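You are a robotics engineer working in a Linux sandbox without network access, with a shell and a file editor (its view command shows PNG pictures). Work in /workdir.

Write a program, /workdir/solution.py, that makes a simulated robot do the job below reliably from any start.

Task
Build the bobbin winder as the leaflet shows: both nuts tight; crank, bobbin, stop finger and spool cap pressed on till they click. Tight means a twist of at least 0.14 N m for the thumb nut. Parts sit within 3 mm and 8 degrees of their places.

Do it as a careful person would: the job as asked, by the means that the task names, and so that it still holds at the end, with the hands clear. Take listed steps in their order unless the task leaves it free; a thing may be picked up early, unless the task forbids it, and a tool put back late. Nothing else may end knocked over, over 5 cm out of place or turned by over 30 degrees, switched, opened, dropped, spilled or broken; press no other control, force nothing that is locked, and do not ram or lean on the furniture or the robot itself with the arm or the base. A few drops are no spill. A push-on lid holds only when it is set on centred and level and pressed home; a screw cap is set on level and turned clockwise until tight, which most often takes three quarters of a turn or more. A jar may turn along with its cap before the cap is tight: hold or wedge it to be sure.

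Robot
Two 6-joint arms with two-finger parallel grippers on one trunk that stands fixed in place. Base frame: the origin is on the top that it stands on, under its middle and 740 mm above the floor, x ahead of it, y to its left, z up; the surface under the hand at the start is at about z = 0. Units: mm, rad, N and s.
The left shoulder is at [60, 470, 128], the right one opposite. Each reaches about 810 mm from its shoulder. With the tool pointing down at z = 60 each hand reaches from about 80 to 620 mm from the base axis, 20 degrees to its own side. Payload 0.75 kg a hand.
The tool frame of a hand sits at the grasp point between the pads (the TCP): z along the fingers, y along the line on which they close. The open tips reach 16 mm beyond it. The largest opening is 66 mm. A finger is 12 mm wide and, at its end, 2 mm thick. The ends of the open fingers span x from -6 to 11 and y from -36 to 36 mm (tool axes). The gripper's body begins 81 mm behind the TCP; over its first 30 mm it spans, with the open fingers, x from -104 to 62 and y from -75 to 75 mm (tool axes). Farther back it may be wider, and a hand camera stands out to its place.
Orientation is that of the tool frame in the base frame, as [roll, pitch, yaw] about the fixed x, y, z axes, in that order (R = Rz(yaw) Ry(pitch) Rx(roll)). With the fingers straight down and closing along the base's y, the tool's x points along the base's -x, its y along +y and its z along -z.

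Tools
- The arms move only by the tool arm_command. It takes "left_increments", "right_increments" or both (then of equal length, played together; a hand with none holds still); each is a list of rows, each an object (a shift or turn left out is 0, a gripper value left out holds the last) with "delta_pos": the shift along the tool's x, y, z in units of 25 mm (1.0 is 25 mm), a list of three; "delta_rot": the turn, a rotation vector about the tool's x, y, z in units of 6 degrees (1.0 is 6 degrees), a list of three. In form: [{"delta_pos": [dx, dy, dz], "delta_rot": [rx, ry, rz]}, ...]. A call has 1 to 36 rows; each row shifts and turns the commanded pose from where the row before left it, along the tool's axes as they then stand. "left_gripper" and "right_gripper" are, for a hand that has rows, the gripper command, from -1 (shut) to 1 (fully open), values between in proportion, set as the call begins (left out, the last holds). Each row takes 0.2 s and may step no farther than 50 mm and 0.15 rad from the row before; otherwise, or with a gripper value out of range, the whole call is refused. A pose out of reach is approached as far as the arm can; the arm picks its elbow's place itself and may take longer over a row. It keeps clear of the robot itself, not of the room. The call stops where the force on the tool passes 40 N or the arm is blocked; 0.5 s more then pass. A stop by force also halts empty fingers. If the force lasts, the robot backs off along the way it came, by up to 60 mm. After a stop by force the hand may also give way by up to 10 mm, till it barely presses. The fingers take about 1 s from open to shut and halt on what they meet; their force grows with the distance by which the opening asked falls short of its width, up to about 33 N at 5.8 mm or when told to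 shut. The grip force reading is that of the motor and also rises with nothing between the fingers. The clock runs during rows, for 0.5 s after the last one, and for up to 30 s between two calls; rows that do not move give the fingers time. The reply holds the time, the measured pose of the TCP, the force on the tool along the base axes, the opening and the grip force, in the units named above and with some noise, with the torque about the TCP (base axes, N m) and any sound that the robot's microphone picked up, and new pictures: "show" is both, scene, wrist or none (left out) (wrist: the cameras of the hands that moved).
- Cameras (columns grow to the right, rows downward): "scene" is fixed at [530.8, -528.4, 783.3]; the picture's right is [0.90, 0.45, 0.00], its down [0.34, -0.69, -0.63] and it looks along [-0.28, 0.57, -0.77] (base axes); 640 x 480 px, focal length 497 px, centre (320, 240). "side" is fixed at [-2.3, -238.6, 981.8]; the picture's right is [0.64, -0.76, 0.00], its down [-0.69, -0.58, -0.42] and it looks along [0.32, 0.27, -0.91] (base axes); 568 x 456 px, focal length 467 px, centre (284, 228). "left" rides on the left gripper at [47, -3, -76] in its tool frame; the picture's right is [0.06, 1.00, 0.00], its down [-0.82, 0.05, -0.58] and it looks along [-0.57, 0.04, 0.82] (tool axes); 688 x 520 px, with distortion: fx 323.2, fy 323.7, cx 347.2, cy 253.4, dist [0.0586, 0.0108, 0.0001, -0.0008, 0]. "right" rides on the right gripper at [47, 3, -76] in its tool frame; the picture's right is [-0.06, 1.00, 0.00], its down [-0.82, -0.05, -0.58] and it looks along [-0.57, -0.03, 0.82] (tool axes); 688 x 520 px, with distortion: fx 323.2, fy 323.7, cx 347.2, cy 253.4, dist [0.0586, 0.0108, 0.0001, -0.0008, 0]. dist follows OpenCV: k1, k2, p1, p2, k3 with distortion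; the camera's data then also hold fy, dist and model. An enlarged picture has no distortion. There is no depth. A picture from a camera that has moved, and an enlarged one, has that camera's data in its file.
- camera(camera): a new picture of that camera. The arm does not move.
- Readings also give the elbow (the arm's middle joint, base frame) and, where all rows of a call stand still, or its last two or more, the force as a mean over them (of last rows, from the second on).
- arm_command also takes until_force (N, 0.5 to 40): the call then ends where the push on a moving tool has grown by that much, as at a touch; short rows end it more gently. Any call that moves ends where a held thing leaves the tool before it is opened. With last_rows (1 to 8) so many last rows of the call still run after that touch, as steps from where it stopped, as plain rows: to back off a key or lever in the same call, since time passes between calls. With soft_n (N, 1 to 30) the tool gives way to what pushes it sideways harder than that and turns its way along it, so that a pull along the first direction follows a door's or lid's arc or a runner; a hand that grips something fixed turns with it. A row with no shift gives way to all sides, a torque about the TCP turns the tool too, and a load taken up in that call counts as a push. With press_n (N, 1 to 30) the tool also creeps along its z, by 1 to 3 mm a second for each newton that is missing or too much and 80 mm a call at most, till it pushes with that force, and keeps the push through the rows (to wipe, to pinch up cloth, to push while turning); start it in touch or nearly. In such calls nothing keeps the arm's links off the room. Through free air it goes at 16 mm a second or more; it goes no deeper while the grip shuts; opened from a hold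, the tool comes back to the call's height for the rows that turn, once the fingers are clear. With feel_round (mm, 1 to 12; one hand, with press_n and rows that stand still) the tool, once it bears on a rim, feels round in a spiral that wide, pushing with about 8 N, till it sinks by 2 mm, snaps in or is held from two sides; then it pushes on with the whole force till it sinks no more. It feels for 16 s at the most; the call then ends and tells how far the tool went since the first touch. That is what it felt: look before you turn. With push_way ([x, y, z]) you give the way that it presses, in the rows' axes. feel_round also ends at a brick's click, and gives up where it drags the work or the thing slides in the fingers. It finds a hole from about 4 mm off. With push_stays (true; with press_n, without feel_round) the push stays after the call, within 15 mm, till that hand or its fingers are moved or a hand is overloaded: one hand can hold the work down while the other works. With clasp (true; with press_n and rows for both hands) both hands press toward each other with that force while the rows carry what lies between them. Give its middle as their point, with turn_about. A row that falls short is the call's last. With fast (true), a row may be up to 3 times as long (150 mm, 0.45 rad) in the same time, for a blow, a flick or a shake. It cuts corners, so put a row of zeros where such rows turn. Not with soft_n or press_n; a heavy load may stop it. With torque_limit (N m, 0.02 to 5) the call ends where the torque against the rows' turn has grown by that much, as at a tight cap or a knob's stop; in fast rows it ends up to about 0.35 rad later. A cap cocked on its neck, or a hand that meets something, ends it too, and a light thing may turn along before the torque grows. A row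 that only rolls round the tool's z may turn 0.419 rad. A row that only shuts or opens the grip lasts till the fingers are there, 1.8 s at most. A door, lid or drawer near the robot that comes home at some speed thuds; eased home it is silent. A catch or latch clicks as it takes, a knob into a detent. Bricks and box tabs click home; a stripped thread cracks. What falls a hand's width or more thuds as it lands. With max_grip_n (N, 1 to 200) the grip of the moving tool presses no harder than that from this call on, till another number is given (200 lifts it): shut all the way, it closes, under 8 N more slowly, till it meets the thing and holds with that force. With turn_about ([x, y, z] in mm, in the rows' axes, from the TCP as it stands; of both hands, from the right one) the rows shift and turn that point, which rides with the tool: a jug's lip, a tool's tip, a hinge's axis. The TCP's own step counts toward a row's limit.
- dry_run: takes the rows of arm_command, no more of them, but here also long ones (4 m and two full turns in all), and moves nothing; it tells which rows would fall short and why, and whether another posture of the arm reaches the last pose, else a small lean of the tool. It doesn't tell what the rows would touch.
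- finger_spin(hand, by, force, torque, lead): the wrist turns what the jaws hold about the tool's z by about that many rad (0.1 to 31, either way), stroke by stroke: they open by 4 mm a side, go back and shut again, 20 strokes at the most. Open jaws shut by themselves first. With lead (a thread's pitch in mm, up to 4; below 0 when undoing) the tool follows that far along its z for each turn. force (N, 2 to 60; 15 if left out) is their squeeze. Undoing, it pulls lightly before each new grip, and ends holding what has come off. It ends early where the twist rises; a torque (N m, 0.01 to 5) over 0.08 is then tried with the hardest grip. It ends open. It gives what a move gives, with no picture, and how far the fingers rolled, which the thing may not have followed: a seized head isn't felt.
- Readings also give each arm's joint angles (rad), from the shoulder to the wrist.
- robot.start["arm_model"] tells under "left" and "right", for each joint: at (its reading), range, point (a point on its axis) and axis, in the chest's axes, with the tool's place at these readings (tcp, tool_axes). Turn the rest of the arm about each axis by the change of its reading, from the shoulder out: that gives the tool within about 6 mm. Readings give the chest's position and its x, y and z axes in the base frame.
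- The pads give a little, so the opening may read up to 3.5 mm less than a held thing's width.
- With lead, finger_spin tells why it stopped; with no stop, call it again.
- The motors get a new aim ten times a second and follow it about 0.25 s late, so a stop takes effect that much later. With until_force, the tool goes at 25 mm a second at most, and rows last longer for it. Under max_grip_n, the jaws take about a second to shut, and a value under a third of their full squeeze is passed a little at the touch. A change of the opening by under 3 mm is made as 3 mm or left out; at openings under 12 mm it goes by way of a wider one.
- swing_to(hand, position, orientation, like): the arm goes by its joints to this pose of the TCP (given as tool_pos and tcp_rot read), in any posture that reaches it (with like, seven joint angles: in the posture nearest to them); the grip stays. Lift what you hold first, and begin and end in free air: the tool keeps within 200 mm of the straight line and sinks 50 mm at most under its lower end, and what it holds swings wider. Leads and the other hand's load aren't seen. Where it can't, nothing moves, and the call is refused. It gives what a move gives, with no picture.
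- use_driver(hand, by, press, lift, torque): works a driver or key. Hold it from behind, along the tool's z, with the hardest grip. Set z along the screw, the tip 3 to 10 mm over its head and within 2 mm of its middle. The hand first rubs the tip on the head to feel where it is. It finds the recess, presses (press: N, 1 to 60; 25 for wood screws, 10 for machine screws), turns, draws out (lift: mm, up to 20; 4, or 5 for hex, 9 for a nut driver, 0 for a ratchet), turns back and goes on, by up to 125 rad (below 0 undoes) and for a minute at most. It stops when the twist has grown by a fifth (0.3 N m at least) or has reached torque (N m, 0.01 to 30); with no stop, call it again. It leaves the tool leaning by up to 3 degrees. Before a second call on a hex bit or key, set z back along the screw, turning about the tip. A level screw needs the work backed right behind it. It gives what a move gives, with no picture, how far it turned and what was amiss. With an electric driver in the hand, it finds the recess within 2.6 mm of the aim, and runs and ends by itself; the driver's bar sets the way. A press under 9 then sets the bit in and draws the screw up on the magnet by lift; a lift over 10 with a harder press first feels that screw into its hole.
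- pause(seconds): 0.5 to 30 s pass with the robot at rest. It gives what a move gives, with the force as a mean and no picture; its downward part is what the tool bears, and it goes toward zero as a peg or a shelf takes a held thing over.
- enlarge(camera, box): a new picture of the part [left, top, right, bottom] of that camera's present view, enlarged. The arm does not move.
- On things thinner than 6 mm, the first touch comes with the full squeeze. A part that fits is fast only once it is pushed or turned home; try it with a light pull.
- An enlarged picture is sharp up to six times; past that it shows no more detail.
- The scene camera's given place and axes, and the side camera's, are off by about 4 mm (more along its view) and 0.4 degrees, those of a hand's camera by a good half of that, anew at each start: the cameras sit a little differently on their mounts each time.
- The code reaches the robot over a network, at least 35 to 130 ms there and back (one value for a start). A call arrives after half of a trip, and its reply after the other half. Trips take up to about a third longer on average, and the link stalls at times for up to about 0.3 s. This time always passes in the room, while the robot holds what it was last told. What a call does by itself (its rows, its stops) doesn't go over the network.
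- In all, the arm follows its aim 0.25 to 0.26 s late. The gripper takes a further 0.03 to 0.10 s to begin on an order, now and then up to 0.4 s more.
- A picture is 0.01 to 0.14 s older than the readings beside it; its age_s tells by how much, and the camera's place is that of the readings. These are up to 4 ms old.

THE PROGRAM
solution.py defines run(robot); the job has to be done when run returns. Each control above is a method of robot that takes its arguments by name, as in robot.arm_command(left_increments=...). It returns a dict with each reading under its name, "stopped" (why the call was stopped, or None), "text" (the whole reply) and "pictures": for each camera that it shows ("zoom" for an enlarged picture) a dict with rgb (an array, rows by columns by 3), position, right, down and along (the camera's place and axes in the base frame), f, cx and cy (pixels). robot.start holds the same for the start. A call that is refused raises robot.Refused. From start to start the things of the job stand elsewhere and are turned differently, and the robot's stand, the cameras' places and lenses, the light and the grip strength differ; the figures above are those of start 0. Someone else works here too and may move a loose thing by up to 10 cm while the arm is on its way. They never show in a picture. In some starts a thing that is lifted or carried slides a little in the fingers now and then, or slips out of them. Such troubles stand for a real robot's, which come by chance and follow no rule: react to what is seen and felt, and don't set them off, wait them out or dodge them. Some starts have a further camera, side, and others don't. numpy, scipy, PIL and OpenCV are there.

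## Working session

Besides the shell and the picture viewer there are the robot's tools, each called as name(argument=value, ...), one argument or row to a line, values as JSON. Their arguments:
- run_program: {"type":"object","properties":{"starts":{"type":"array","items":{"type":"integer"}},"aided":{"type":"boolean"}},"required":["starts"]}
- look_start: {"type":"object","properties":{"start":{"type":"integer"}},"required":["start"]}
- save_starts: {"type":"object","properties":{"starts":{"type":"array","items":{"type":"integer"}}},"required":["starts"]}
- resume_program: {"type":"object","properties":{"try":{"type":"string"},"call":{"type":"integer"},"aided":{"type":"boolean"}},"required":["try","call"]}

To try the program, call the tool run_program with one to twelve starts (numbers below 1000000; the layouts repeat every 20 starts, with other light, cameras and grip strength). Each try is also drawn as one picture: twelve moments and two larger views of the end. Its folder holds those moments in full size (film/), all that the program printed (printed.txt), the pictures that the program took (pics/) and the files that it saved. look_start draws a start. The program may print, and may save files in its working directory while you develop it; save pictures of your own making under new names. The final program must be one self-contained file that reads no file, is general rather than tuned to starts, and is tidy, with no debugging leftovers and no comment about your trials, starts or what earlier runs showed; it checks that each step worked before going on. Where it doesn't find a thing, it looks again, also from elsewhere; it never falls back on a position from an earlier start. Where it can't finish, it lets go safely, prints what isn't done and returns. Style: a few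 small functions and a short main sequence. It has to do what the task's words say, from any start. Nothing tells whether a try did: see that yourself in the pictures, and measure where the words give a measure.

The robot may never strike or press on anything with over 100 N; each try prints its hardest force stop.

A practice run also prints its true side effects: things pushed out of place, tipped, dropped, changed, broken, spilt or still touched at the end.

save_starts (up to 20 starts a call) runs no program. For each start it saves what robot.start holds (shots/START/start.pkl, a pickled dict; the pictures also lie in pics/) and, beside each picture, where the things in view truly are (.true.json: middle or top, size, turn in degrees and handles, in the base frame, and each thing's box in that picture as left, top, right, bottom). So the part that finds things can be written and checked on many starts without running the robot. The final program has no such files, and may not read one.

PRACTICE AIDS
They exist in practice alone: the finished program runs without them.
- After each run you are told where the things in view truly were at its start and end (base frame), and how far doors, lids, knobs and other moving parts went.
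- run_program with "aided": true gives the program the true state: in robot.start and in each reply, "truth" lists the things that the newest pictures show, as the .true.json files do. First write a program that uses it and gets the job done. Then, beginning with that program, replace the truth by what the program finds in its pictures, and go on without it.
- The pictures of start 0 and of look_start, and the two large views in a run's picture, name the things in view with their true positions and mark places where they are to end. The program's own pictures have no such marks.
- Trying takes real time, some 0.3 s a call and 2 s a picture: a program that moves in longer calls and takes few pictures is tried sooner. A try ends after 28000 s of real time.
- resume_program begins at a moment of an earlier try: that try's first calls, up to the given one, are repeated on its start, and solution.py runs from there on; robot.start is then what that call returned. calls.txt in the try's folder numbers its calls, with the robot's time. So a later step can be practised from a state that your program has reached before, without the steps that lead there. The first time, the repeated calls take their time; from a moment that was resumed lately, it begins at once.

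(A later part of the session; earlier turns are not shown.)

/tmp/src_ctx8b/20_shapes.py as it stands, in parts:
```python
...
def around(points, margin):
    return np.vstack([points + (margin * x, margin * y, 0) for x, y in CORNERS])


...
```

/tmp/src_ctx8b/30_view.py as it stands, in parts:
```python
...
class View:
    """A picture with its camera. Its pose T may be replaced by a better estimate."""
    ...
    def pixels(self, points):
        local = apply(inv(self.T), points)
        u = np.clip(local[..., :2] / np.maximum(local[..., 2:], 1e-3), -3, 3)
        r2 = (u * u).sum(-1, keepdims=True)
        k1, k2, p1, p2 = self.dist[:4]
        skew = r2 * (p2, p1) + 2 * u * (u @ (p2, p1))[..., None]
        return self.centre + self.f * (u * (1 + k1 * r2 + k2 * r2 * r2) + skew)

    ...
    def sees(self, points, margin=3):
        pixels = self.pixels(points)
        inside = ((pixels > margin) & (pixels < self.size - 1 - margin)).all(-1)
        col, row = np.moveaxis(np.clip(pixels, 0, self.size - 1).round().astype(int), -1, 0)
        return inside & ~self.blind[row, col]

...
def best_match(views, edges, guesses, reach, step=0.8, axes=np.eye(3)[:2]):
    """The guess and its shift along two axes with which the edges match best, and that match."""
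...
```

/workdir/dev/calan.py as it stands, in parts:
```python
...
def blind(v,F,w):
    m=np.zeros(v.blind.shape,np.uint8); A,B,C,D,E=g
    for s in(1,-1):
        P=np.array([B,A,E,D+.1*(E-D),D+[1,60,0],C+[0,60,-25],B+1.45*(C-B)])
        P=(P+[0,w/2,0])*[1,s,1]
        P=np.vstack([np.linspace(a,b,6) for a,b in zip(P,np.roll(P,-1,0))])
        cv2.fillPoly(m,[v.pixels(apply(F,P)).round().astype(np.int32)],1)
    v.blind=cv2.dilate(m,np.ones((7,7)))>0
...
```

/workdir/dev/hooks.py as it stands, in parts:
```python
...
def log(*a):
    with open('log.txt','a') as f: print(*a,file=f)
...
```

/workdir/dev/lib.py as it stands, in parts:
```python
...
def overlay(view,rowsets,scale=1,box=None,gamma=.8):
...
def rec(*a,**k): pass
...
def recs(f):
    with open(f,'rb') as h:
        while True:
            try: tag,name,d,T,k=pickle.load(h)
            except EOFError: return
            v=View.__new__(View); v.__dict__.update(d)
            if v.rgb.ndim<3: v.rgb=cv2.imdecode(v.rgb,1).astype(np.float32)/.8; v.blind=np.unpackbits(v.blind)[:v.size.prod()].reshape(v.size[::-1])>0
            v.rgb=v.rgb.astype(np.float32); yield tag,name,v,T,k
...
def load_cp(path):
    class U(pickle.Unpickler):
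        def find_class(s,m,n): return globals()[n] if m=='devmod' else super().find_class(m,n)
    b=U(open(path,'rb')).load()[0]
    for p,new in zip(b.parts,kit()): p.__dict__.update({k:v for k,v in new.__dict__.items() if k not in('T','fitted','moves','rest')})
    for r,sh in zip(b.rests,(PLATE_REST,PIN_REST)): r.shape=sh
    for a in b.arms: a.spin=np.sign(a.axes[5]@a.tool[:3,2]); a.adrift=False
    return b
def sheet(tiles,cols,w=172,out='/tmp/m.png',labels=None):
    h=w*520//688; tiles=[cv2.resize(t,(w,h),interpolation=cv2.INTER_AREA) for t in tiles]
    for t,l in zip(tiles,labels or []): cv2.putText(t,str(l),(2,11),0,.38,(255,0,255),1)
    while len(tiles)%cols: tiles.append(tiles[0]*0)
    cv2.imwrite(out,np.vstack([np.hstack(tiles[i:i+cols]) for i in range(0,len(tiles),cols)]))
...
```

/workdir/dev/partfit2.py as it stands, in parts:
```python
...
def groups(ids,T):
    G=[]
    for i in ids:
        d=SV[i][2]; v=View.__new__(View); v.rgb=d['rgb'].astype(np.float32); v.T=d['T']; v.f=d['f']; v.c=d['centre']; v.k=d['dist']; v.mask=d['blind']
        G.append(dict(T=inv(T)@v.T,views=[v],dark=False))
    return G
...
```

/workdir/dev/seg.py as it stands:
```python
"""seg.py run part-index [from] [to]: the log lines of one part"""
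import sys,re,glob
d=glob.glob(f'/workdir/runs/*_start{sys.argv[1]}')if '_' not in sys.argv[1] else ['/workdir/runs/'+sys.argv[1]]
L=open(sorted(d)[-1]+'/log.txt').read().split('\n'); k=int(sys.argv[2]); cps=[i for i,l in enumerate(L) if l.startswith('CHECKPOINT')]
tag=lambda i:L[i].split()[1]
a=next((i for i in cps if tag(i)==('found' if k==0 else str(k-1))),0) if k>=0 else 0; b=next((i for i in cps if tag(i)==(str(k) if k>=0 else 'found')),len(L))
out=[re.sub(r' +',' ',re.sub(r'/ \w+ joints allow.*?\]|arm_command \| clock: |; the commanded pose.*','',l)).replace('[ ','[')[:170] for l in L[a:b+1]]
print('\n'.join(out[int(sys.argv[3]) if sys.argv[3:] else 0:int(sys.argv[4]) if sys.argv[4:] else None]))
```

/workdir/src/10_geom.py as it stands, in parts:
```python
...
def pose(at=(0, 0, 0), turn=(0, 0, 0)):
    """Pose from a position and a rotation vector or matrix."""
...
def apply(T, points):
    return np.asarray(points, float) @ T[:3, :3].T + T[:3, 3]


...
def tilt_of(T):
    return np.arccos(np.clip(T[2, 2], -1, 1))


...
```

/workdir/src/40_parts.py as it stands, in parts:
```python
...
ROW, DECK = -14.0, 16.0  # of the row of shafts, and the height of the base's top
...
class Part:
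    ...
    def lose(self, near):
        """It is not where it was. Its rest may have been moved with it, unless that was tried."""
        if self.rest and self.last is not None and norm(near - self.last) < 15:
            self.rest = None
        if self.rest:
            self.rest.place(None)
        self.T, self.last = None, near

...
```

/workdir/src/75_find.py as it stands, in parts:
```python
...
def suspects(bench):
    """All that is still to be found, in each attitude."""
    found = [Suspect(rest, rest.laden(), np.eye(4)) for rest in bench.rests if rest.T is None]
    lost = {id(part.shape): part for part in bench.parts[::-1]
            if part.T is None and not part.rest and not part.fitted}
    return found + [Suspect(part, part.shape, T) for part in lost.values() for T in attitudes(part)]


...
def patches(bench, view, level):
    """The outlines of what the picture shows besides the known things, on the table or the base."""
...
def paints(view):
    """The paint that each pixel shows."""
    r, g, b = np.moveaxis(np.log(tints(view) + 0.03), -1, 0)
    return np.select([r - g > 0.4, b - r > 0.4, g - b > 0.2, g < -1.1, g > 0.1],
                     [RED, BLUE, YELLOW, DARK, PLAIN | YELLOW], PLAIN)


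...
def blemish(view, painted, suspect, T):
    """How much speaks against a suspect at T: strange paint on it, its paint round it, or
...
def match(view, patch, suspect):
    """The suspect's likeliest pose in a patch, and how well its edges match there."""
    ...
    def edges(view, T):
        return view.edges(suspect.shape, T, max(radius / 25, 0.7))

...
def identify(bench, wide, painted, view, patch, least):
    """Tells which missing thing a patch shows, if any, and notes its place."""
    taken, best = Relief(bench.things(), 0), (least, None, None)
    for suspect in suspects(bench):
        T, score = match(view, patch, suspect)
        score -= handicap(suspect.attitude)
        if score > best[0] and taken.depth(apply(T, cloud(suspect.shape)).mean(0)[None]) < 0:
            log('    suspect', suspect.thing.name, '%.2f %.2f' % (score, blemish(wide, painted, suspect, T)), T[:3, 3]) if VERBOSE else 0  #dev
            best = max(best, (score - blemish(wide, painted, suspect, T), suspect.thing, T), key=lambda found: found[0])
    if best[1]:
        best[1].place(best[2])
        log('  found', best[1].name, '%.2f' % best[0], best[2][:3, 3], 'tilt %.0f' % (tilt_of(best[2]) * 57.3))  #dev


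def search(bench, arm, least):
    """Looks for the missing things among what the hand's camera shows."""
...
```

View /tmp/m.png

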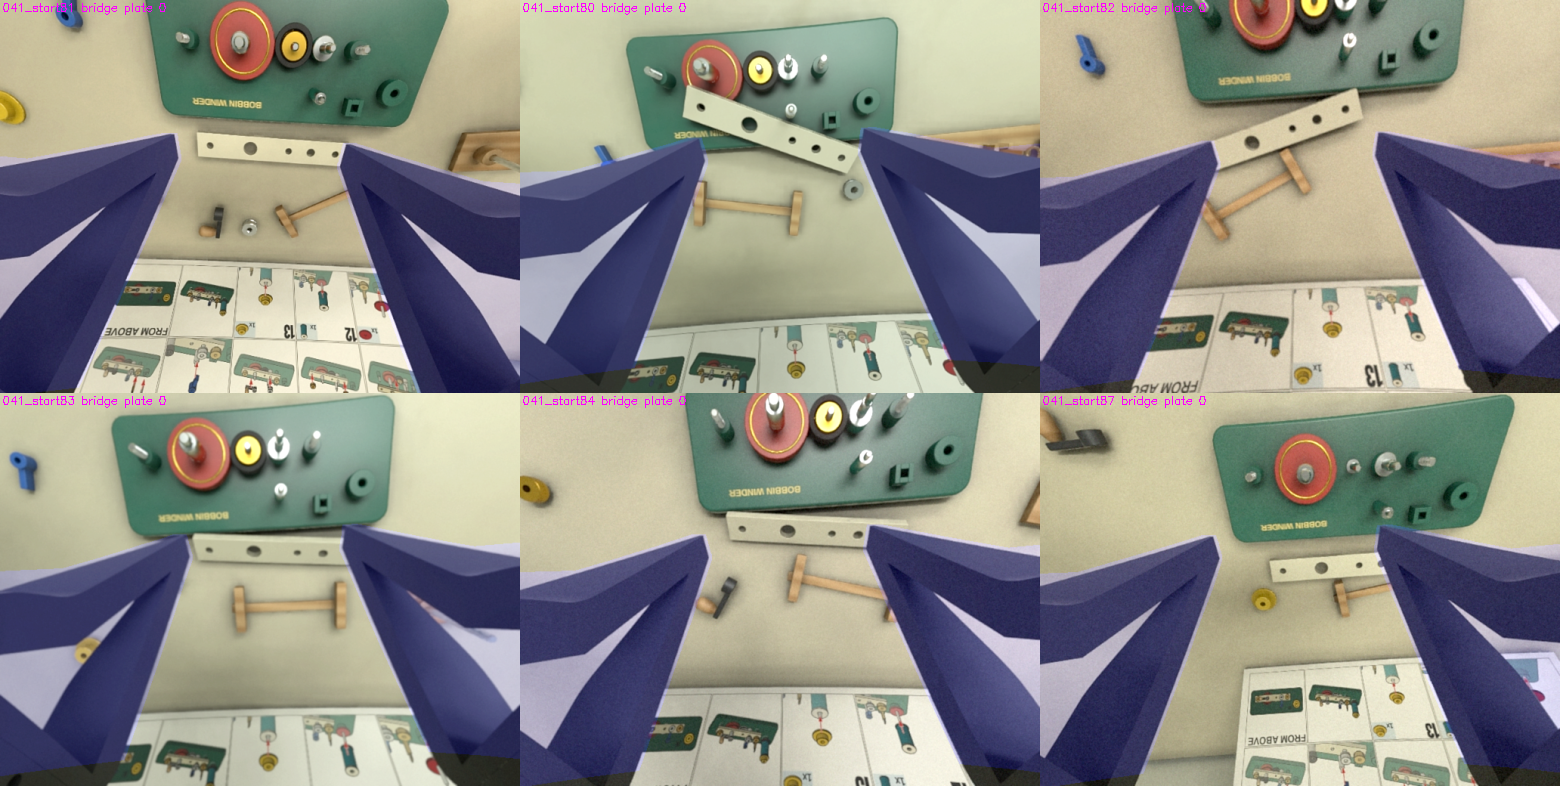

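```bash
cd /workdir && cat > dev/surv2.py <<'EOF'
"""surv2.py cols width run:name:x:y:z[:n] : crops round a true place from the searches after a part's first close look"""
exec(open('dev/lib.py').read())
tiles=[];lab=[]
for spec in sys.argv[3:]:
    d,name,x,y,z,*n=spec.split(':'); on=False; k=0; P=np.array([x,y,z],float); n=int(n[0]) if n else 2; j=0
    for tag,nm,v,T,kk in recs(f'runs/041_start{d}/rec.pkl'):
        on|=tag=='seen' and nm==name
        if on and tag=='survey':
            j+=1
            if v.sees(P[None],20)[0]:
                c=v.pixels(P).astype(int); im=overlay(v,[]); im=cv2.copyMakeBorder(im,100,100,100,100,0)
                tiles.append(im[c[1]+100-68:c[1]+100+68,c[0]+10:c[0]+190]); lab.append(f'{d} {name} {j}'); k+=1
            if k>=n: break
sheet(tiles,int(sys.argv[1]),int(sys.argv[2]),labels=lab)
EOF
python3 -W ignore dev/surv2.py 6 260 "80:spool pin:265:51:26" "81:spool pin:198:249:3" "85:spool pin:276:49:57" "86:spool pin:209:59:19" "83:bobbin:331:-98:18" "84:bobbin:286:174:10" "84:felt pad:233:234:24" "81:stop finger:277:-80:22" "81:thread guide:340:269:32" "83:thread guide:337:23:11"; python3 dev/seg.py 87 1 | tail -5; python3 dev/seg.py 83 10 | cut -c1-120 | tail -12;  python3 dev/seg.py 84 10 | cut -c1-120| head -12;  python3 dev/seg.py 81 10 | cut -c1-120| head -12
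```

```text
 grasp [-1.19 -0.08 -1.42 0.13 0.08 0.28] width 20.6
DROPPED idler hub 150 [384.03 149.47 74.01] in base frame [109.21 114.93 74.01]
TROUBLE 150 dropped (array([384.03, 149.47, 74.01]), 32.5)
FAILED idler hub the idler hub was not found
CHECKPOINT 1 314 clock 494.0 14:51:14 cpu 137
CHECKPOINT 9 849 clock 1234.9 15:08:15 cpu 201
PLAN thread guide left 849 seated yaw 5 0 lean -0
 seen 854 [-0.72 -0.07 1.43 -0.15 -0.04 0.58] score 0.54 share 0.82
 grasp [0.34 -1.31 0.31 0.05 -0.14 -0.39] width 4.8
DROPPED thread guide 864 [317.26 -3.83 63.16] in base frame [45.56 64.82 63.16]
TROUBLE 864 dropped (array([317.26, -3.83, 63.16]), 16.7)
 base 869 [0.84 1.06 -0.77 0. 0.07 -0.2 ] share 0.74
 inspect 870 [0.2 -0.24 0.63 -0.31 0.69 0.44] score 0.24 share 0.69
RECOVERED thread guide
CHECKPOINT 10 870 clock 1260.7 15:08:42 cpu 204
CHECKPOINT 9 758 clock 1155.7 15:05:09 cpu 216
PLAN thread guide left 758 seated yaw 343 0 lean -0
 seen 765 [-0.15 0.35 -0.05 0.02 0.07 0.56] score 0.58 share 0.84
 grasp [0.44 -1.16 -0.05 -0.24 -0.41 -0.71] width 4.9
 call 776 1191.6 / heard: thud
DROPPED thread guide 776 [239.07 198.45 86.96] in base frame [64.76 168.67 86.96]
TROUBLE 776 dropped (array([239.07, 198.45, 86.96]), 16.7)
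 found thread guide 0.44 [285.64 180.89 -0.47] tilt 1
PLAN thread guide left 899 seated yaw 199 0 lean -0
 seen 904 [-1.52 -5.85 -2.03 -0.58 -0.53 2.91] score 0.38 share 0.39
TROUBLE 904 the thread guide is not where it was (array([283.77, 180.56, 56.44]), 17.3)
 found thread guide 0.46 [285.98 180.86 -0.46] tilt 1
CHECKPOINT 9 996 clock 1460.2 15:11:08 cpu 340
PLAN thread guide left 996 seated yaw 6 0 lean -0
 seen 1001 [-0.78 -0.33 2.36 -0.33 0.14 -0.44] score 0.63 share 0.84
 grasp [-2.54 0.18 -0.04 0.31 0.02 -0.49] width 4.7
DROPPED thread guide 1011 [324.96 220.45 93.94] in base frame [58.91 188.28 93.94]
TROUBLE 1011 dropped (array([324.96, 220.45, 93.94]), 16.8)
 found thread guide 0.58 [371.17 30.94 0.16] tilt 1
PLAN thread guide left 1036 seated yaw 269 360 lean -0
 seen 1041 [-0.07 -10.47 1.53 -0.01 -0.3 0.26] score 0.73 share 0.50
 grasp [-0.35 -0.98 -3.18 -0.05 0.09 -0.61] width 0.0
TROUBLE 1047 the fingers missed the thread guide (array([370.22, 19.49, 20.4 ]), 0.0)
PLAN thread guide left 1050 seated yaw 269 180 lean -0
```

View /tmp/m.png

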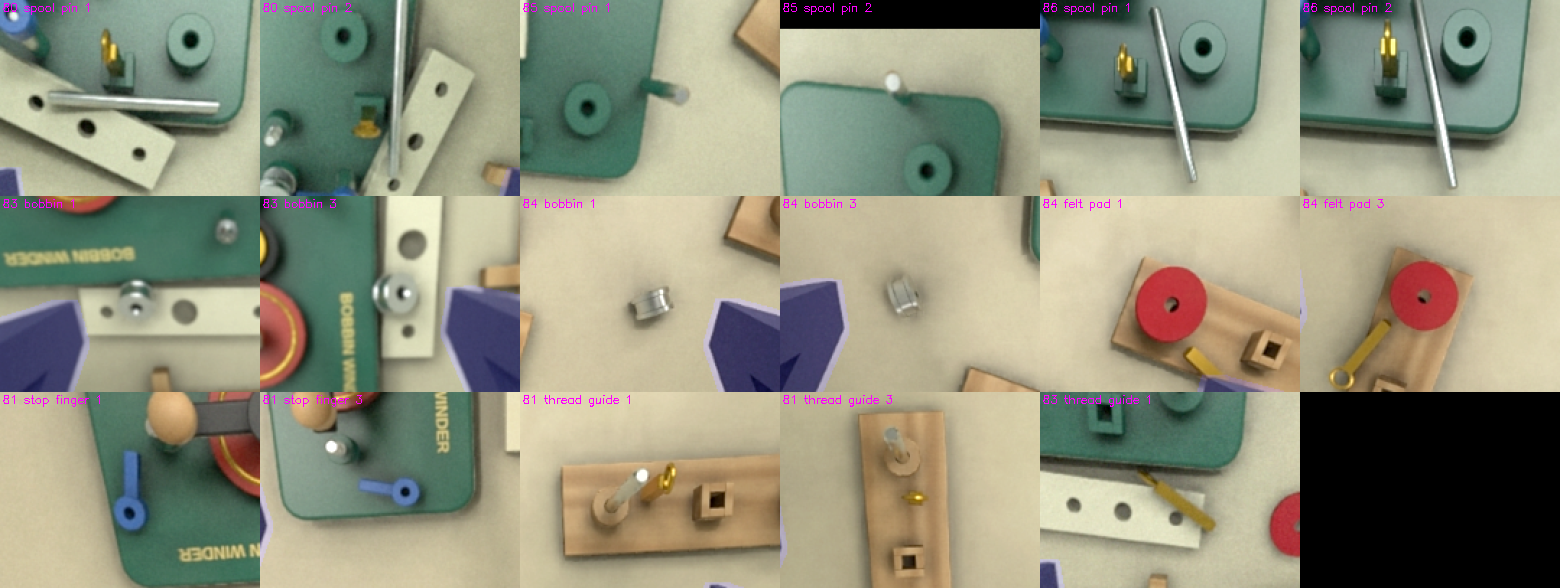

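```bash
cd /workdir && cat > /tmp/t9.py <<'EOF'
import glob,re,collections,numpy as np
S=collections.defaultdict(list)
for f in sorted(glob.glob('runs/03[89]*/log.txt')+glob.glob('runs/04*/log.txt')):
    name=None
    for l in open(f):
        if l.startswith('PLAN'): name=re.match(r'PLAN (.*?) (left|right)',l)[1]
        if l.startswith('  inspect'):
            s,h=map(float,re.search(r'score (\S+) share (\S+)',l).groups()); S[name].append((s+h,s,h,f[5:16],l.split()[1]))
for n,v in S.items():
    v.sort(); hi=[x for x in v if x[0]>.92]; lo=[x for x in v if x[0]<=.92]
    print(n,len(v),'| rejected top',[('%.2f+%.2f'%x[1:3]) for x in lo[-2:]],'| accepted low',[('%.2f+%.2f %s:%s'%x[1:]) for x in hi[:3]],'min score %.2f'%min(x[1] for x in hi[1:]))
EOF
python3 /tmp/t9.py
cat > /tmp/t10.py <<'EOF'
import glob,re,collections,numpy as np
S=collections.defaultdict(list)
for f in sorted(glob.glob('runs/03[89]*/log.txt')+glob.glob('runs/04*/log.txt')):
    name=None; L=open(f).read().split('\n')
    for i,l in enumerate(L):
        if l.startswith('PLAN'): name=re.match(r'PLAN (.*?) (left|right)',l)[1]
        if l.startswith('  seen'):
            s,h=map(float,re.search(r'score (\S+) share (\S+)',l).groups())
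            nxt=' '.join(L[i+1:i+4]); bad='missed' in nxt or 'not get to' in nxt
            S[name].append((s+h,s,h,bad))
for n,v in S.items():
    v.sort(); good=[x for x in v if x[0]>.88 and not x[3]]; bad=[x for x in v if x[3]]
    print(n,len(v),'| good low',['%.2f+%.2f'%x[1:3] for x in good[:4]],'min share %.2f'%min(x[2] for x in good),'| missed',['%.2f+%.2f'%x[1:3] for x in bad[-5:]])
EOF
python3 /tmp/t10.py
```

```text
drive wheel 38 | rejected top ['0.03+0.61'] | accepted low ['0.88+0.75 039_start83:164', '0.88+0.75 041_start83:264', '0.87+0.78 040_start62:125'] min score 0.87
idler hub 36 | rejected top [] | accepted low ['0.84+0.76 040_start67:164', '0.86+0.77 038_start70:153', '0.83+0.81 040_start62:172'] min score 0.83
rubber tyre 52 | rejected top ['0.36+0.35'] | accepted low ['0.59+0.61 039_start83:248', '0.60+0.66 041_start82:240', '0.71+0.59 040_start77:184'] min score 0.60
spindle 38 | rejected top ['0.00+0.29'] | accepted low ['0.59+0.85 039_start80:329', '0.59+0.85 041_start87:350', '0.62+0.82 040_start74:236'] min score 0.59
bridge plate 38 | rejected top ['0.17+0.27', '0.12+0.40'] | accepted low ['0.74+0.90 040_start69:267', '0.83+0.83 040_start67:276', '0.78+0.89 038_start56:386'] min score 0.78
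thumb nut 466 | rejected top ['0.19+0.53', '0.25+0.57'] | accepted low ['0.35+0.59 040_start74:343', '0.73+0.82 039_start80:609', '0.75+0.81 039_start80:828'] min score 0.73
bobbin 61 | rejected top ['0.03+0.38', '0.31+0.39'] | accepted low ['0.65+0.81 038_start60:692', '0.62+0.85 040_start69:726', '0.63+0.84 038_start59:743'] min score 0.62
crank 67 | rejected top ['0.33+0.34'] | accepted low ['0.61+0.61 038_start70:751', '0.63+0.60 038_start58:843', '0.63+0.62 038_start59:841'] min score 0.58
stop finger 93 | rejected top [] | accepted low ['0.76+0.68 039_start86:1001', '0.75+0.70 039_start86:1045', '0.75+0.71 039_start86:1023'] min score 0.75
thread guide 35 | rejected top ['0.18+0.57', '0.18+0.60'] | accepted low ['0.24+0.69 041_start83:870', '0.40+0.81 038_start60:878', '0.40+0.82 038_start71:944'] min score 0.40
spool pin 44 | rejected top ['0.11+0.42', '0.11+0.51'] | accepted low ['0.52+0.69 041_start82:824', '0.48+0.83 038_start58:1032', '0.62+0.85 038_start73:937'] min score 0.48
felt pad 30 | rejected top ['0.38+0.50', '0.33+0.57'] | accepted low ['0.74+0.57 039_start82:975', '0.81+0.85 041_start82:876', '0.84+0.83 038_start58:1064'] min score 0.81
thread spool 31 | rejected top ['0.16+0.19', '0.11+0.56'] | accepted low ['0.70+0.76 039_start83:1270', '0.82+0.78 039_start81:1066', '0.89+0.78 039_start85:932'] min score 0.82
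spool cap 57 | rejected top [] | accepted low ['0.73+0.84 040_start69:1059', '0.73+0.85 040_start69:1077', '0.78+0.80 039_start83:1396'] min score 0.73
drive wheel 48 | good low ['0.55+0.42', '0.78+0.76', '0.77+0.79', '0.79+0.77'] min share 0.42 | missed []
idler hub 49 | good low ['0.76+0.63', '0.78+0.70', '0.74+0.75', '0.78+0.72'] min share 0.63 | missed ['0.81+0.71', '0.89+0.83']
rubber tyre 42 | good low ['0.58+0.48', '0.71+0.63', '0.72+0.63', '0.64+0.73'] min share 0.48 | missed []
spindle 54 | good low ['0.30+0.63', '0.35+0.69', '0.43+0.71', '0.45+0.72'] min share 0.63 | missed []
bridge plate 52 | good low ['0.81+0.88', '0.83+0.89', '0.83+0.90', '0.84+0.89'] min share 0.86 | missed []
thumb nut 66 | good low ['0.75+0.79', '0.81+0.73', '0.84+0.71', '0.79+0.76'] min share 0.71 | missed []
bobbin 47 | good low ['0.58+0.71', '0.56+0.75', '0.68+0.66', '0.65+0.76'] min share 0.66 | missed []
crank 105 | good low ['0.62+0.56', '0.47+0.73', '0.63+0.58', '0.59+0.64'] min share 0.56 | missed ['0.67+0.73', '0.71+0.73', '0.70+0.75']
stop finger 42 | good low ['0.71+0.70', '0.80+0.66', '0.74+0.73', '0.76+0.76'] min share 0.66 | missed ['0.83+0.77']
thread guide 74 | good low ['0.41+0.67', '0.53+0.68', '0.51+0.75', '0.53+0.75'] min share 0.67 | missed ['0.68+0.49', '0.59+0.61', '0.62+0.61', '0.73+0.50', '0.69+0.57']
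spool pin 55 | good low ['0.50+0.70', '0.52+0.77', '0.49+0.83', '0.51+0.82'] min share 0.70 | missed ['0.51+0.54', '0.55+0.52', '0.58+0.51', '0.72+0.51', '0.73+0.51']
felt pad 35 | good low ['0.88+0.82', '0.89+0.81', '0.89+0.82', '0.91+0.82'] min share 0.81 | missed ['0.65+0.66']
thread spool 47 | good low ['0.74+0.61', '0.69+0.68', '0.72+0.74', '0.76+0.74'] min share 0.61 | missed ['0.60+0.63', '0.65+0.63', '0.66+0.64', '0.68+0.68']
spool cap 35 | good low ['0.70+0.80', '0.74+0.77', '0.76+0.77', '0.81+0.76'] min share 0.76 | missed []
```

```bash
cd /workdir && cp -r src /tmp/src_ctx9a && cat src/20_shapes.py && cat dev/t_find.py
```

```text
# ------------------------------------------------------------------ shapes

# A solid is a profile of (radius, height) swept round an upright axis, or round a rectangle
# of half sides hx, hy, in a frame of its own if it has one. A shape is a list of solids.
Solid = namedtuple("Solid", "profile x y hx hy frame", defaults=(0, 0, 0, 0, None))
CORNERS = [(1, 1), (-1, 1), (-1, -1), (1, -1)]


def block(x, y, hx, hy, foot, top):
    return Solid([(0, foot), (0, top)], x, y, hx, hy)


def ring(solid, radius, spacing):
    """Points round a solid at a radius of its profile, and their outward normals."""
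    points, normals = [], []
    for k, corner in enumerate(CORNERS):
        a, b = (np.multiply(c, (solid.hx, solid.hy)) for c in (corner, CORNERS[(k + 1) % 4]))
        bend, run = int(np.ceil(radius * np.pi / 2 / spacing)), int(norm(b - a) / spacing)
        angles = np.r_[k + (np.arange(bend) + 0.5) / max(bend, 1), np.full(run, k + 1)] * np.pi / 2
        along = np.r_[np.zeros(bend), (np.arange(run) + 0.5) / max(run, 1)]
        normals.append(np.c_[np.cos(angles), np.sin(angles)])
        points.append(a + np.outer(along, b - a) + radius * normals[-1])
    return np.vstack(points) + (solid.x, solid.y), np.vstack(normals)


def inward(solid, points):
    return points if solid.frame is None else apply(inv(solid.frame), points)


def rims(solid, eye, spacing, outline_only):
    """The level edges of a solid that face the eye, as rows of point and tangent."""
    profile = np.array(solid.profile, float)
    faces = unit(np.diff(profile, axis=0)[:, ::-1] * (1, -1))
    faces = np.vstack([(0, -1), faces, (0, 1) if faces[-1, 0] else (-1, 0)])
    for (radius, z), below, above in zip(profile, faces, faces[1:]):
        xy, out = ring(solid, radius, spacing)
        points = np.c_[xy, np.full(len(xy), z)]
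        sight = np.c_[((eye[:2] - xy) * out).sum(1), eye[2] - points[:, 2]]
        a, b = sight @ below > 0, sight @ above > 0
        convex = below[0] * above[1] > below[1] * above[0]
        seen = a ^ b if outline_only or below @ above > 0.77 else a | b if convex else a & b
        yield np.c_[points, -out[:, 1], out[:, 0], np.zeros(len(xy))][seen]


def flanks(solid, eye, spacing):
    """The rising edges of a solid as the eye sees them, as rows of point and tangent."""
    centre = np.array([solid.x, solid.y], float)
    to_eye = eye[:2] - centre
    for (r0, z0), (r1, z1) in zip(solid.profile, solid.profile[1:]):
        if z1 - z0 < 2:
            continue
        lines = []
        if solid.hx == 0:
            grazing = (r0 + (eye[2] - z0) * (r1 - r0) / (z1 - z0)) / max(norm(to_eye), 1e-6)
            if abs(grazing) < 1:
                angles = np.arctan2(to_eye[1], to_eye[0]) + np.arccos(grazing) * np.array([1, -1])
                lines = [(r0 * out, r1 * out) for out in np.c_[np.cos(angles), np.sin(angles)]]
        elif r0 == 0:
            half = np.array([solid.hx, solid.hy])
            lines = [(half * c, half * c) for c in CORNERS if (to_eye * c > half).any()]
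        for foot, top in lines:
            yield segment(np.r_[centre + foot, z0], np.r_[centre + top, z1], spacing)


def segment(a, b, spacing):
    count = max(int(norm(b - a) / spacing), 1)
    points = a + np.outer((np.arange(count) + 0.5) / count, b - a)
    return np.c_[points, np.tile(unit(b - a), (count, 1))]


def covered(shape, eye, points):
    """Which points the shape hides from the eye, all in the shape's frame."""
    hidden = np.zeros(len(points), bool)
    for solid in shape:
        start = inward(solid, points)
        start, sight = start - (solid.x, solid.y, 0), unit(inward(solid, eye) - start) + 1e-9
        for (r0, z0), (r1, z1) in zip(solid.profile, solid.profile[1:]):
            if z1 - z0 < 1:
                continue
            r = min(r0, r1) - 0.15
            spans = [(np.array([[z0 + 0.1], [z1 - 0.1]]) - start[:, 2]) / sight[:, 2]]
            if solid.hx:
                spans += [(np.array([[-h - r], [h + r]]) - start[:, i]) / sight[:, i]
                          for i, h in enumerate((solid.hx, solid.hy))]
            else:
                a, b = (sight[:, :2] ** 2).sum(1), (start[:, :2] * sight[:, :2]).sum(1)
                root = np.sqrt(np.maximum(b * b - a * ((start[:, :2] ** 2).sum(1) - r * r), 0))
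                spans.append(np.array([-b - root, -b + root]) / a)
            spans = np.sort(spans, axis=1)
            hidden |= spans[:, 1].min(0) > np.maximum(spans[:, 0].max(0), 0.2)
    return hidden


def contour(shape, eye, spacing):
    """The visible edges of a shape. A broad slab gives its outline alone and hides nothing."""
    slabs = [solid.hx > 30 and solid.hy > 30 for solid in shape]
    rows = []
    for solid, slab in zip(shape, slabs):
        own = inward(solid, eye)
        edges = [*rims(solid, own, spacing * (1 + slab), slab), *flanks(solid, own, spacing)]
        rows += edges if solid.frame is None else [moved(solid.frame, edge) for edge in edges]
    rows = np.vstack(rows)
    return rows[~covered([solid for solid, slab in zip(shape, slabs) if not slab], eye, rows[:, :3])]


def moved(T, rows):
    return np.c_[apply(T, rows[:, :3]), rows[:, 3:] @ T[:3, :3].T]


def shifted(shape, x, z):
    step = pose((x, 0, z))
    return [solid._replace(frame=step if solid.frame is None else step @ solid.frame) for solid in shape]


def around(points, margin):
    return np.vstack([points + (margin * x, margin * y, 0) for x, y in CORNERS])


def cloud(shape, spacing=8):
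    """Points on the rims of a shape."""
    found = []
    for solid in shape:
        for radius, z in solid.profile:
            points = np.insert(ring(solid, max(radius, 0.1), spacing)[0], 2, z, axis=1)
            found.append(points if solid.frame is None else apply(solid.frame, points))
    return np.vstack(found)
exec(open('dev/t_leaf.py').read().split('if __name')[0])
LOG=[]
def log(*a): LOG.append(' '.join(map(str,a)))
for d in sys.argv[1:]:
    b=load_cp(d+'/cp_cal.pkl'); s=int(d.split('start')[1]); tr=TRUTH[s%20]; t0=time.time(); V=calviews(d)
    b.leaflet=b.base@find_leaflet(V[:7])[0]; del V
    n=0; views=0; LOG.clear(); t0=time.time()
    class A:
        side='x'
        def look(s): return group[0]
        def zoom(s,v,p):
            global n; n+=1; p=p.reshape(4,-1,3).mean(0)
            ok=[z for z in group[1:] if z.sees(p,0).mean()>.9*v.sees(p,0).mean()]
            return max(ok+[v],key=lambda z:z.f[0])
    group=[]
    import itertools
    for tag,name,v,T,k in itertools.chain(recs(d+'/rec.pkl'),[('survey',0,0,0,0)]):
        if tag=='survey':
            if group: search(b,A(),.5); views+=1
            group=[]
        if not suspects(b): break
        group.append(v)
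    err={}
    for p in b.parts:
        if p.T is not None:
            c=apply(p.T,p.points); c=(c.min(0)+c.max(0))/2; err[p.name]=round(min(norm(np.subtract(t['centre'][:2],c[:2])) for t in tr if t['name']==p.name))
    print(s,'views',views,'zooms',n,'%.0fs'%(time.time()-t0),'missing',{x.thing.name for x in suspects(b)},'far',{k:v for k,v in err.items() if v>7},'weak',[l.split('[')[0][8:] for l in LOG if float(l.split('[')[0].split()[-1])<.57],flush=True)
    pickle.dump([p.T for p in b.parts],open(d+'/found.pkl','wb'))
```

```bash
cd /workdir && export OMP_NUM_THREADS=1 && cat > dev/t_lost.py <<'EOF'
"""t_lost.py [-v] [case numbers]: searches again, on the recorded views, for parts that fell"""
exec(open('dev/lib.py').read())
import itertools
# run, part, true middle
CASES=[('041_start81',4,(360,24,4)),('041_start80',4,(261,-12,24)),('041_start82',4,(306,-165,12)),('041_start83',4,(344,-48,4)),('041_start84',4,(245,16,4)),('041_start87',4,(365,28,4)),
 ('041_start80',11,(265,51,26)),('041_start85',11,(276,49,57)),('041_start86',11,(209,59,19)),('041_start84',7,(286,174,10)),('041_start84',12,(233,234,24)),
 ('041_start81',9,(277,-80,22)),('041_start81',10,(340,269,32)),('041_start87',1,(384,149,7)),('041_start87',11,(298,120,7)),('041_start84',10,(250,260,11))]
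VERBOSE='-v' in sys.argv
LOG=[]
def log(*a): LOG.append(' '.join(map(str,a)))
def groups(d,name):
    on=False; g=None
    for tag,n,v,T,k in recs(f'runs/{d}/rec.pkl'):
        if on and tag=='seen': break
        on|=tag=='seen' and n==name
        if on and tag=='survey':
            if g: yield g
            g=[v]
        elif on and g and tag=='patch': g.append(v)
    if g: yield g
def crop(v,p):
    px=np.clip(v.pixels(p),0,v.size); low,high=px.min(0),px.max(0); size=v.size*np.clip(((high-low+24)/v.size).max(),1/3,.9); c=np.clip((low+high-size)/2,0,v.size-size).astype(int); size=size.astype(int)
    z=View.__new__(View); z.__dict__.update(v.__dict__); s=v.size/size; z.grains={}
    z.rgb=cv2.resize(v.rgb[c[1]:c[1]+size[1],c[0]:c[0]+size[0]],tuple(v.size),interpolation=cv2.INTER_CUBIC); z.blind=cv2.resize(v.blind[c[1]:c[1]+size[1],c[0]:c[0]+size[0]].astype(np.uint8),tuple(v.size))>0
    z.f=v.f*s; z.centre=(v.centre-c+.5)*s-.5; return z
class A:
    side='x'
    def __init__(s,g): s.g=g
    def look(s): return s.g[0]
    def zoom(s,v,p):
        q=p.reshape(4,-1,3).mean(0); c=crop(v,p)
        ok=[z for z in s.g[1:] if z.sees(q,0).mean()>.97*v.sees(q,0).mean() and z.f[0]>.7*c.f[0]]
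        return max(ok,key=lambda z:z.f[0]) if ok else c
def setup(i):
    d,k,at=CASES[i]; b=load_cp(f'runs/{d}/cp_{k-1 if k!=7 else 4}.pkl'); p=b.parts[k]
    for q in b.parts:
        if q.T is None and not q.fitted: q.T=pose((900,0,0)); q.rest=None
    p.touched=True; p.rest=None; p.lose(np.array(at,float)); return b,p,d,np.array(at,float)
if __name__=='__main__':
  for i in [int(a) for a in sys.argv[1:] if a!='-v'] or range(len(CASES)):
    b,p,d,at=setup(i); t=time.time(); LOG.clear(); n=0
    if 'forget' in globals(): forget(b,p)
    for g in itertools.islice(groups(d,p.name),4):
        n+=1; search(b,A(g),.43)
        if p.T is not None: break
    print(i,d,p.name,'views',n,'%.0fs'%(time.time()-t),'NOT FOUND' if p.T is None else 'err %s tilt %.0f'%((apply(p.T,p.points).max(0)/2+apply(p.T,p.points).min(0)/2-at).round(),tilt_of(p.T)*57.3),[l[8:].split('[')[0] for l in LOG if 'found' in l],flush=True)
    if VERBOSE: print('\n'.join(LOG))
EOF
python3 -W ignore dev/t_lost.py
```

```text
0 041_start81 bridge plate views 4 14s NOT FOUND []
1 041_start80 bridge plate views 1 3s err [ 1.  1. -2.] tilt 18 ['bridge plate 0.74 ']
2 041_start82 bridge plate views 3 15s err [10.  0. -0.] tilt 14 ['bridge plate 0.68 ']
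3 041_start83 bridge plate views 2 6s err [1. 3. 7.] tilt 36 ['bridge plate 0.46 ']
4 041_start84 bridge plate views 1 3s err [4. 0. 7.] tilt 36 ['bridge plate 0.44 ']
5 041_start87 bridge plate views 2 8s err [-0.  0.  0.] tilt 0 ['bridge plate 0.58 ']
6 041_start80 spool pin views 4 4s NOT FOUND []
7 041_start85 spool pin views 4 9s NOT FOUND []
8 041_start86 spool pin views 1 3s NOT FOUND []
9 041_start84 bobbin views 4 7s NOT FOUND []
10 041_start84 felt pad views 4 15s NOT FOUND []
11 041_start81 stop finger views 4 20s NOT FOUND []
12 041_start81 thread guide views 4 14s NOT FOUND []
13 041_start87 idler hub views 4 6s NOT FOUND []
14 041_start87 spool pin views 4 8s NOT FOUND []
15 041_start84 thread guide views 4 9s NOT FOUND []
```

```bash
cd /workdir && export OMP_NUM_THREADS=1 && cat > /tmp/t11.py <<'EOF'
import sys; args=sys.argv[1:]; __name__='x'
exec(open('dev/t_lost.py').read())
tiles=[];lab=[]
for i in map(int,args):
    b,p,d,at=setup(i)
    for j,g in enumerate(itertools.islice(groups(d,p.name),2)):
        v=g[0]; P=[q for level in (0,DECK) for q in patches(b,v,level)]
        im=overlay(v,[np.vstack([q for q in P if q[0,2]==l] or [np.zeros((1,3))]) for l in (0,DECK)]); cv2.circle(im,tuple(v.pixels(at).astype(int)),25,(0,0,255),1); tiles.append(im[:390]if 0 else im); lab.append(f'{i} {p.name}')
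        for q in P:
            if norm(q.mean(0)[:2]-at[:2])<35:
                z=A(g).zoom(v,around(q,12)); pt=paints(v)
                out=[]
                for s in suspects(b):
                    T,sc=match(z,q,s); out.append('%.2f-%.2f'%(sc,blemish(v,pt,s,T)))
                print(i,j,p.name,q.mean(0),'ext %.0f'%cv2.minEnclosingCircle(q[:,:2].copy())[1],out)
sheet(tiles,4,400,labels=lab)
EOF
python3 -W ignore /tmp/t11.py 9 11 13 14 3 4
```

```text
9 0 bobbin [293.38 175.38   0.  ] ext 15 ['0.31-0.00', '0.18-0.00', '0.35-0.00']
9 1 bobbin [292.37 173.72   0.  ] ext 14 ['0.19-0.00', '0.37-0.13', '0.27-0.00']
11 0 stop finger [279.46 -80.05  16.  ] ext 19 ['0.78-0.82', '0.33-0.90', '0.38-0.80']
3 0 bridge plate [350.26 -52.41   0.  ] ext 84 ['0.71-0.49', '0.67-0.46', '0.93-0.51']
3 1 bridge plate [350.93 -29.31   0.  ] ext 81 ['0.44-0.50', '0.44-0.52', '0.90-0.36']
4 0 bridge plate [249.11  12.62   0.  ] ext 96 ['0.52-0.38', '0.68-0.40', '0.92-0.40']
```

View /tmp/m.png

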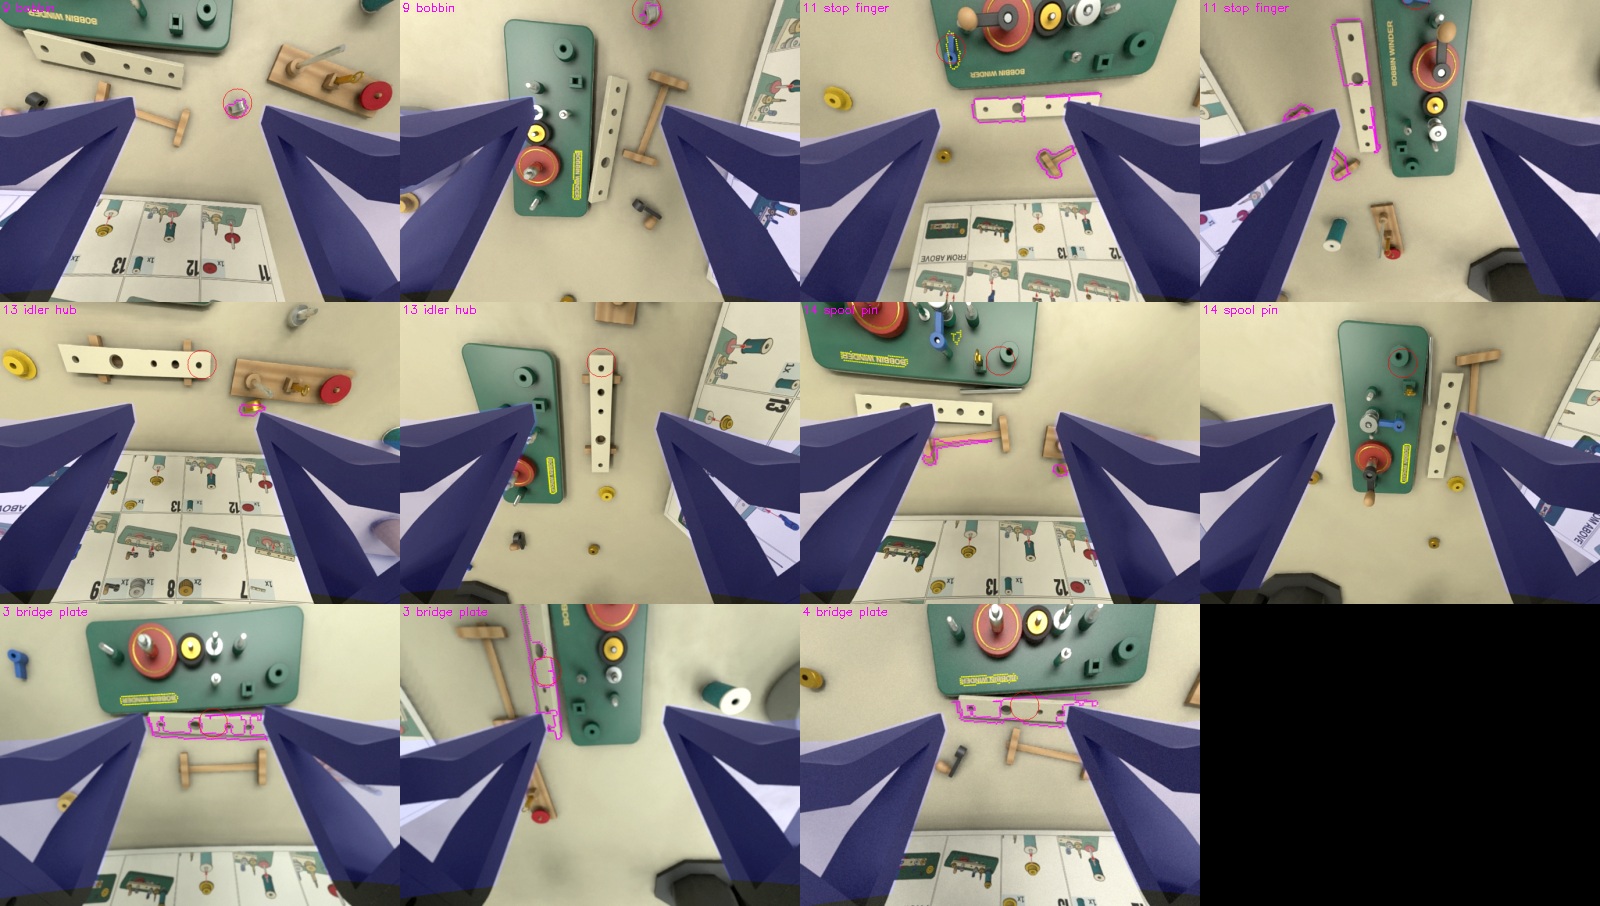

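```bash
cd /workdir && export OMP_NUM_THREADS=1 && cat > /tmp/t12.py <<'EOF'
import sys; args=sys.argv[1:]; __name__='x'
exec(open('dev/t_lost.py').read())
tiles=[];lab=[]
b,p,d,at=setup(9)
for j,g in enumerate(itertools.islice(groups(d,p.name),4)):
    v=g[0]
    for q in patches(b,v,0):
        if norm(q.mean(0)[:2]-at[:2])<35:
            z=A(g).zoom(v,around(q,12)); s=suspects(b)[1]; T,sc=match(z,q,s)
            T2,s2=best_match([z],lambda v,T:v.edges(p.shape,T,.5),[pose(at*(1,1,0),(0,0,a))@s.attitude@pose((0,0,-6)) for a in np.arange(0,3.14,.05)],12,.4)
            tiles+= [overlay(z,[]),overlay(z,[z.edges(p.shape,T,.5),z.edges(p.shape,T2,.5)])]; lab+=[f'{j} f {z.f[0]:.0f}','%.2f %.2f'%(sc,s2)]
sheet(tiles,4,400,labels=lab)
EOF
python3 -W ignore /tmp/t12.py
```

```text
(no output)
```

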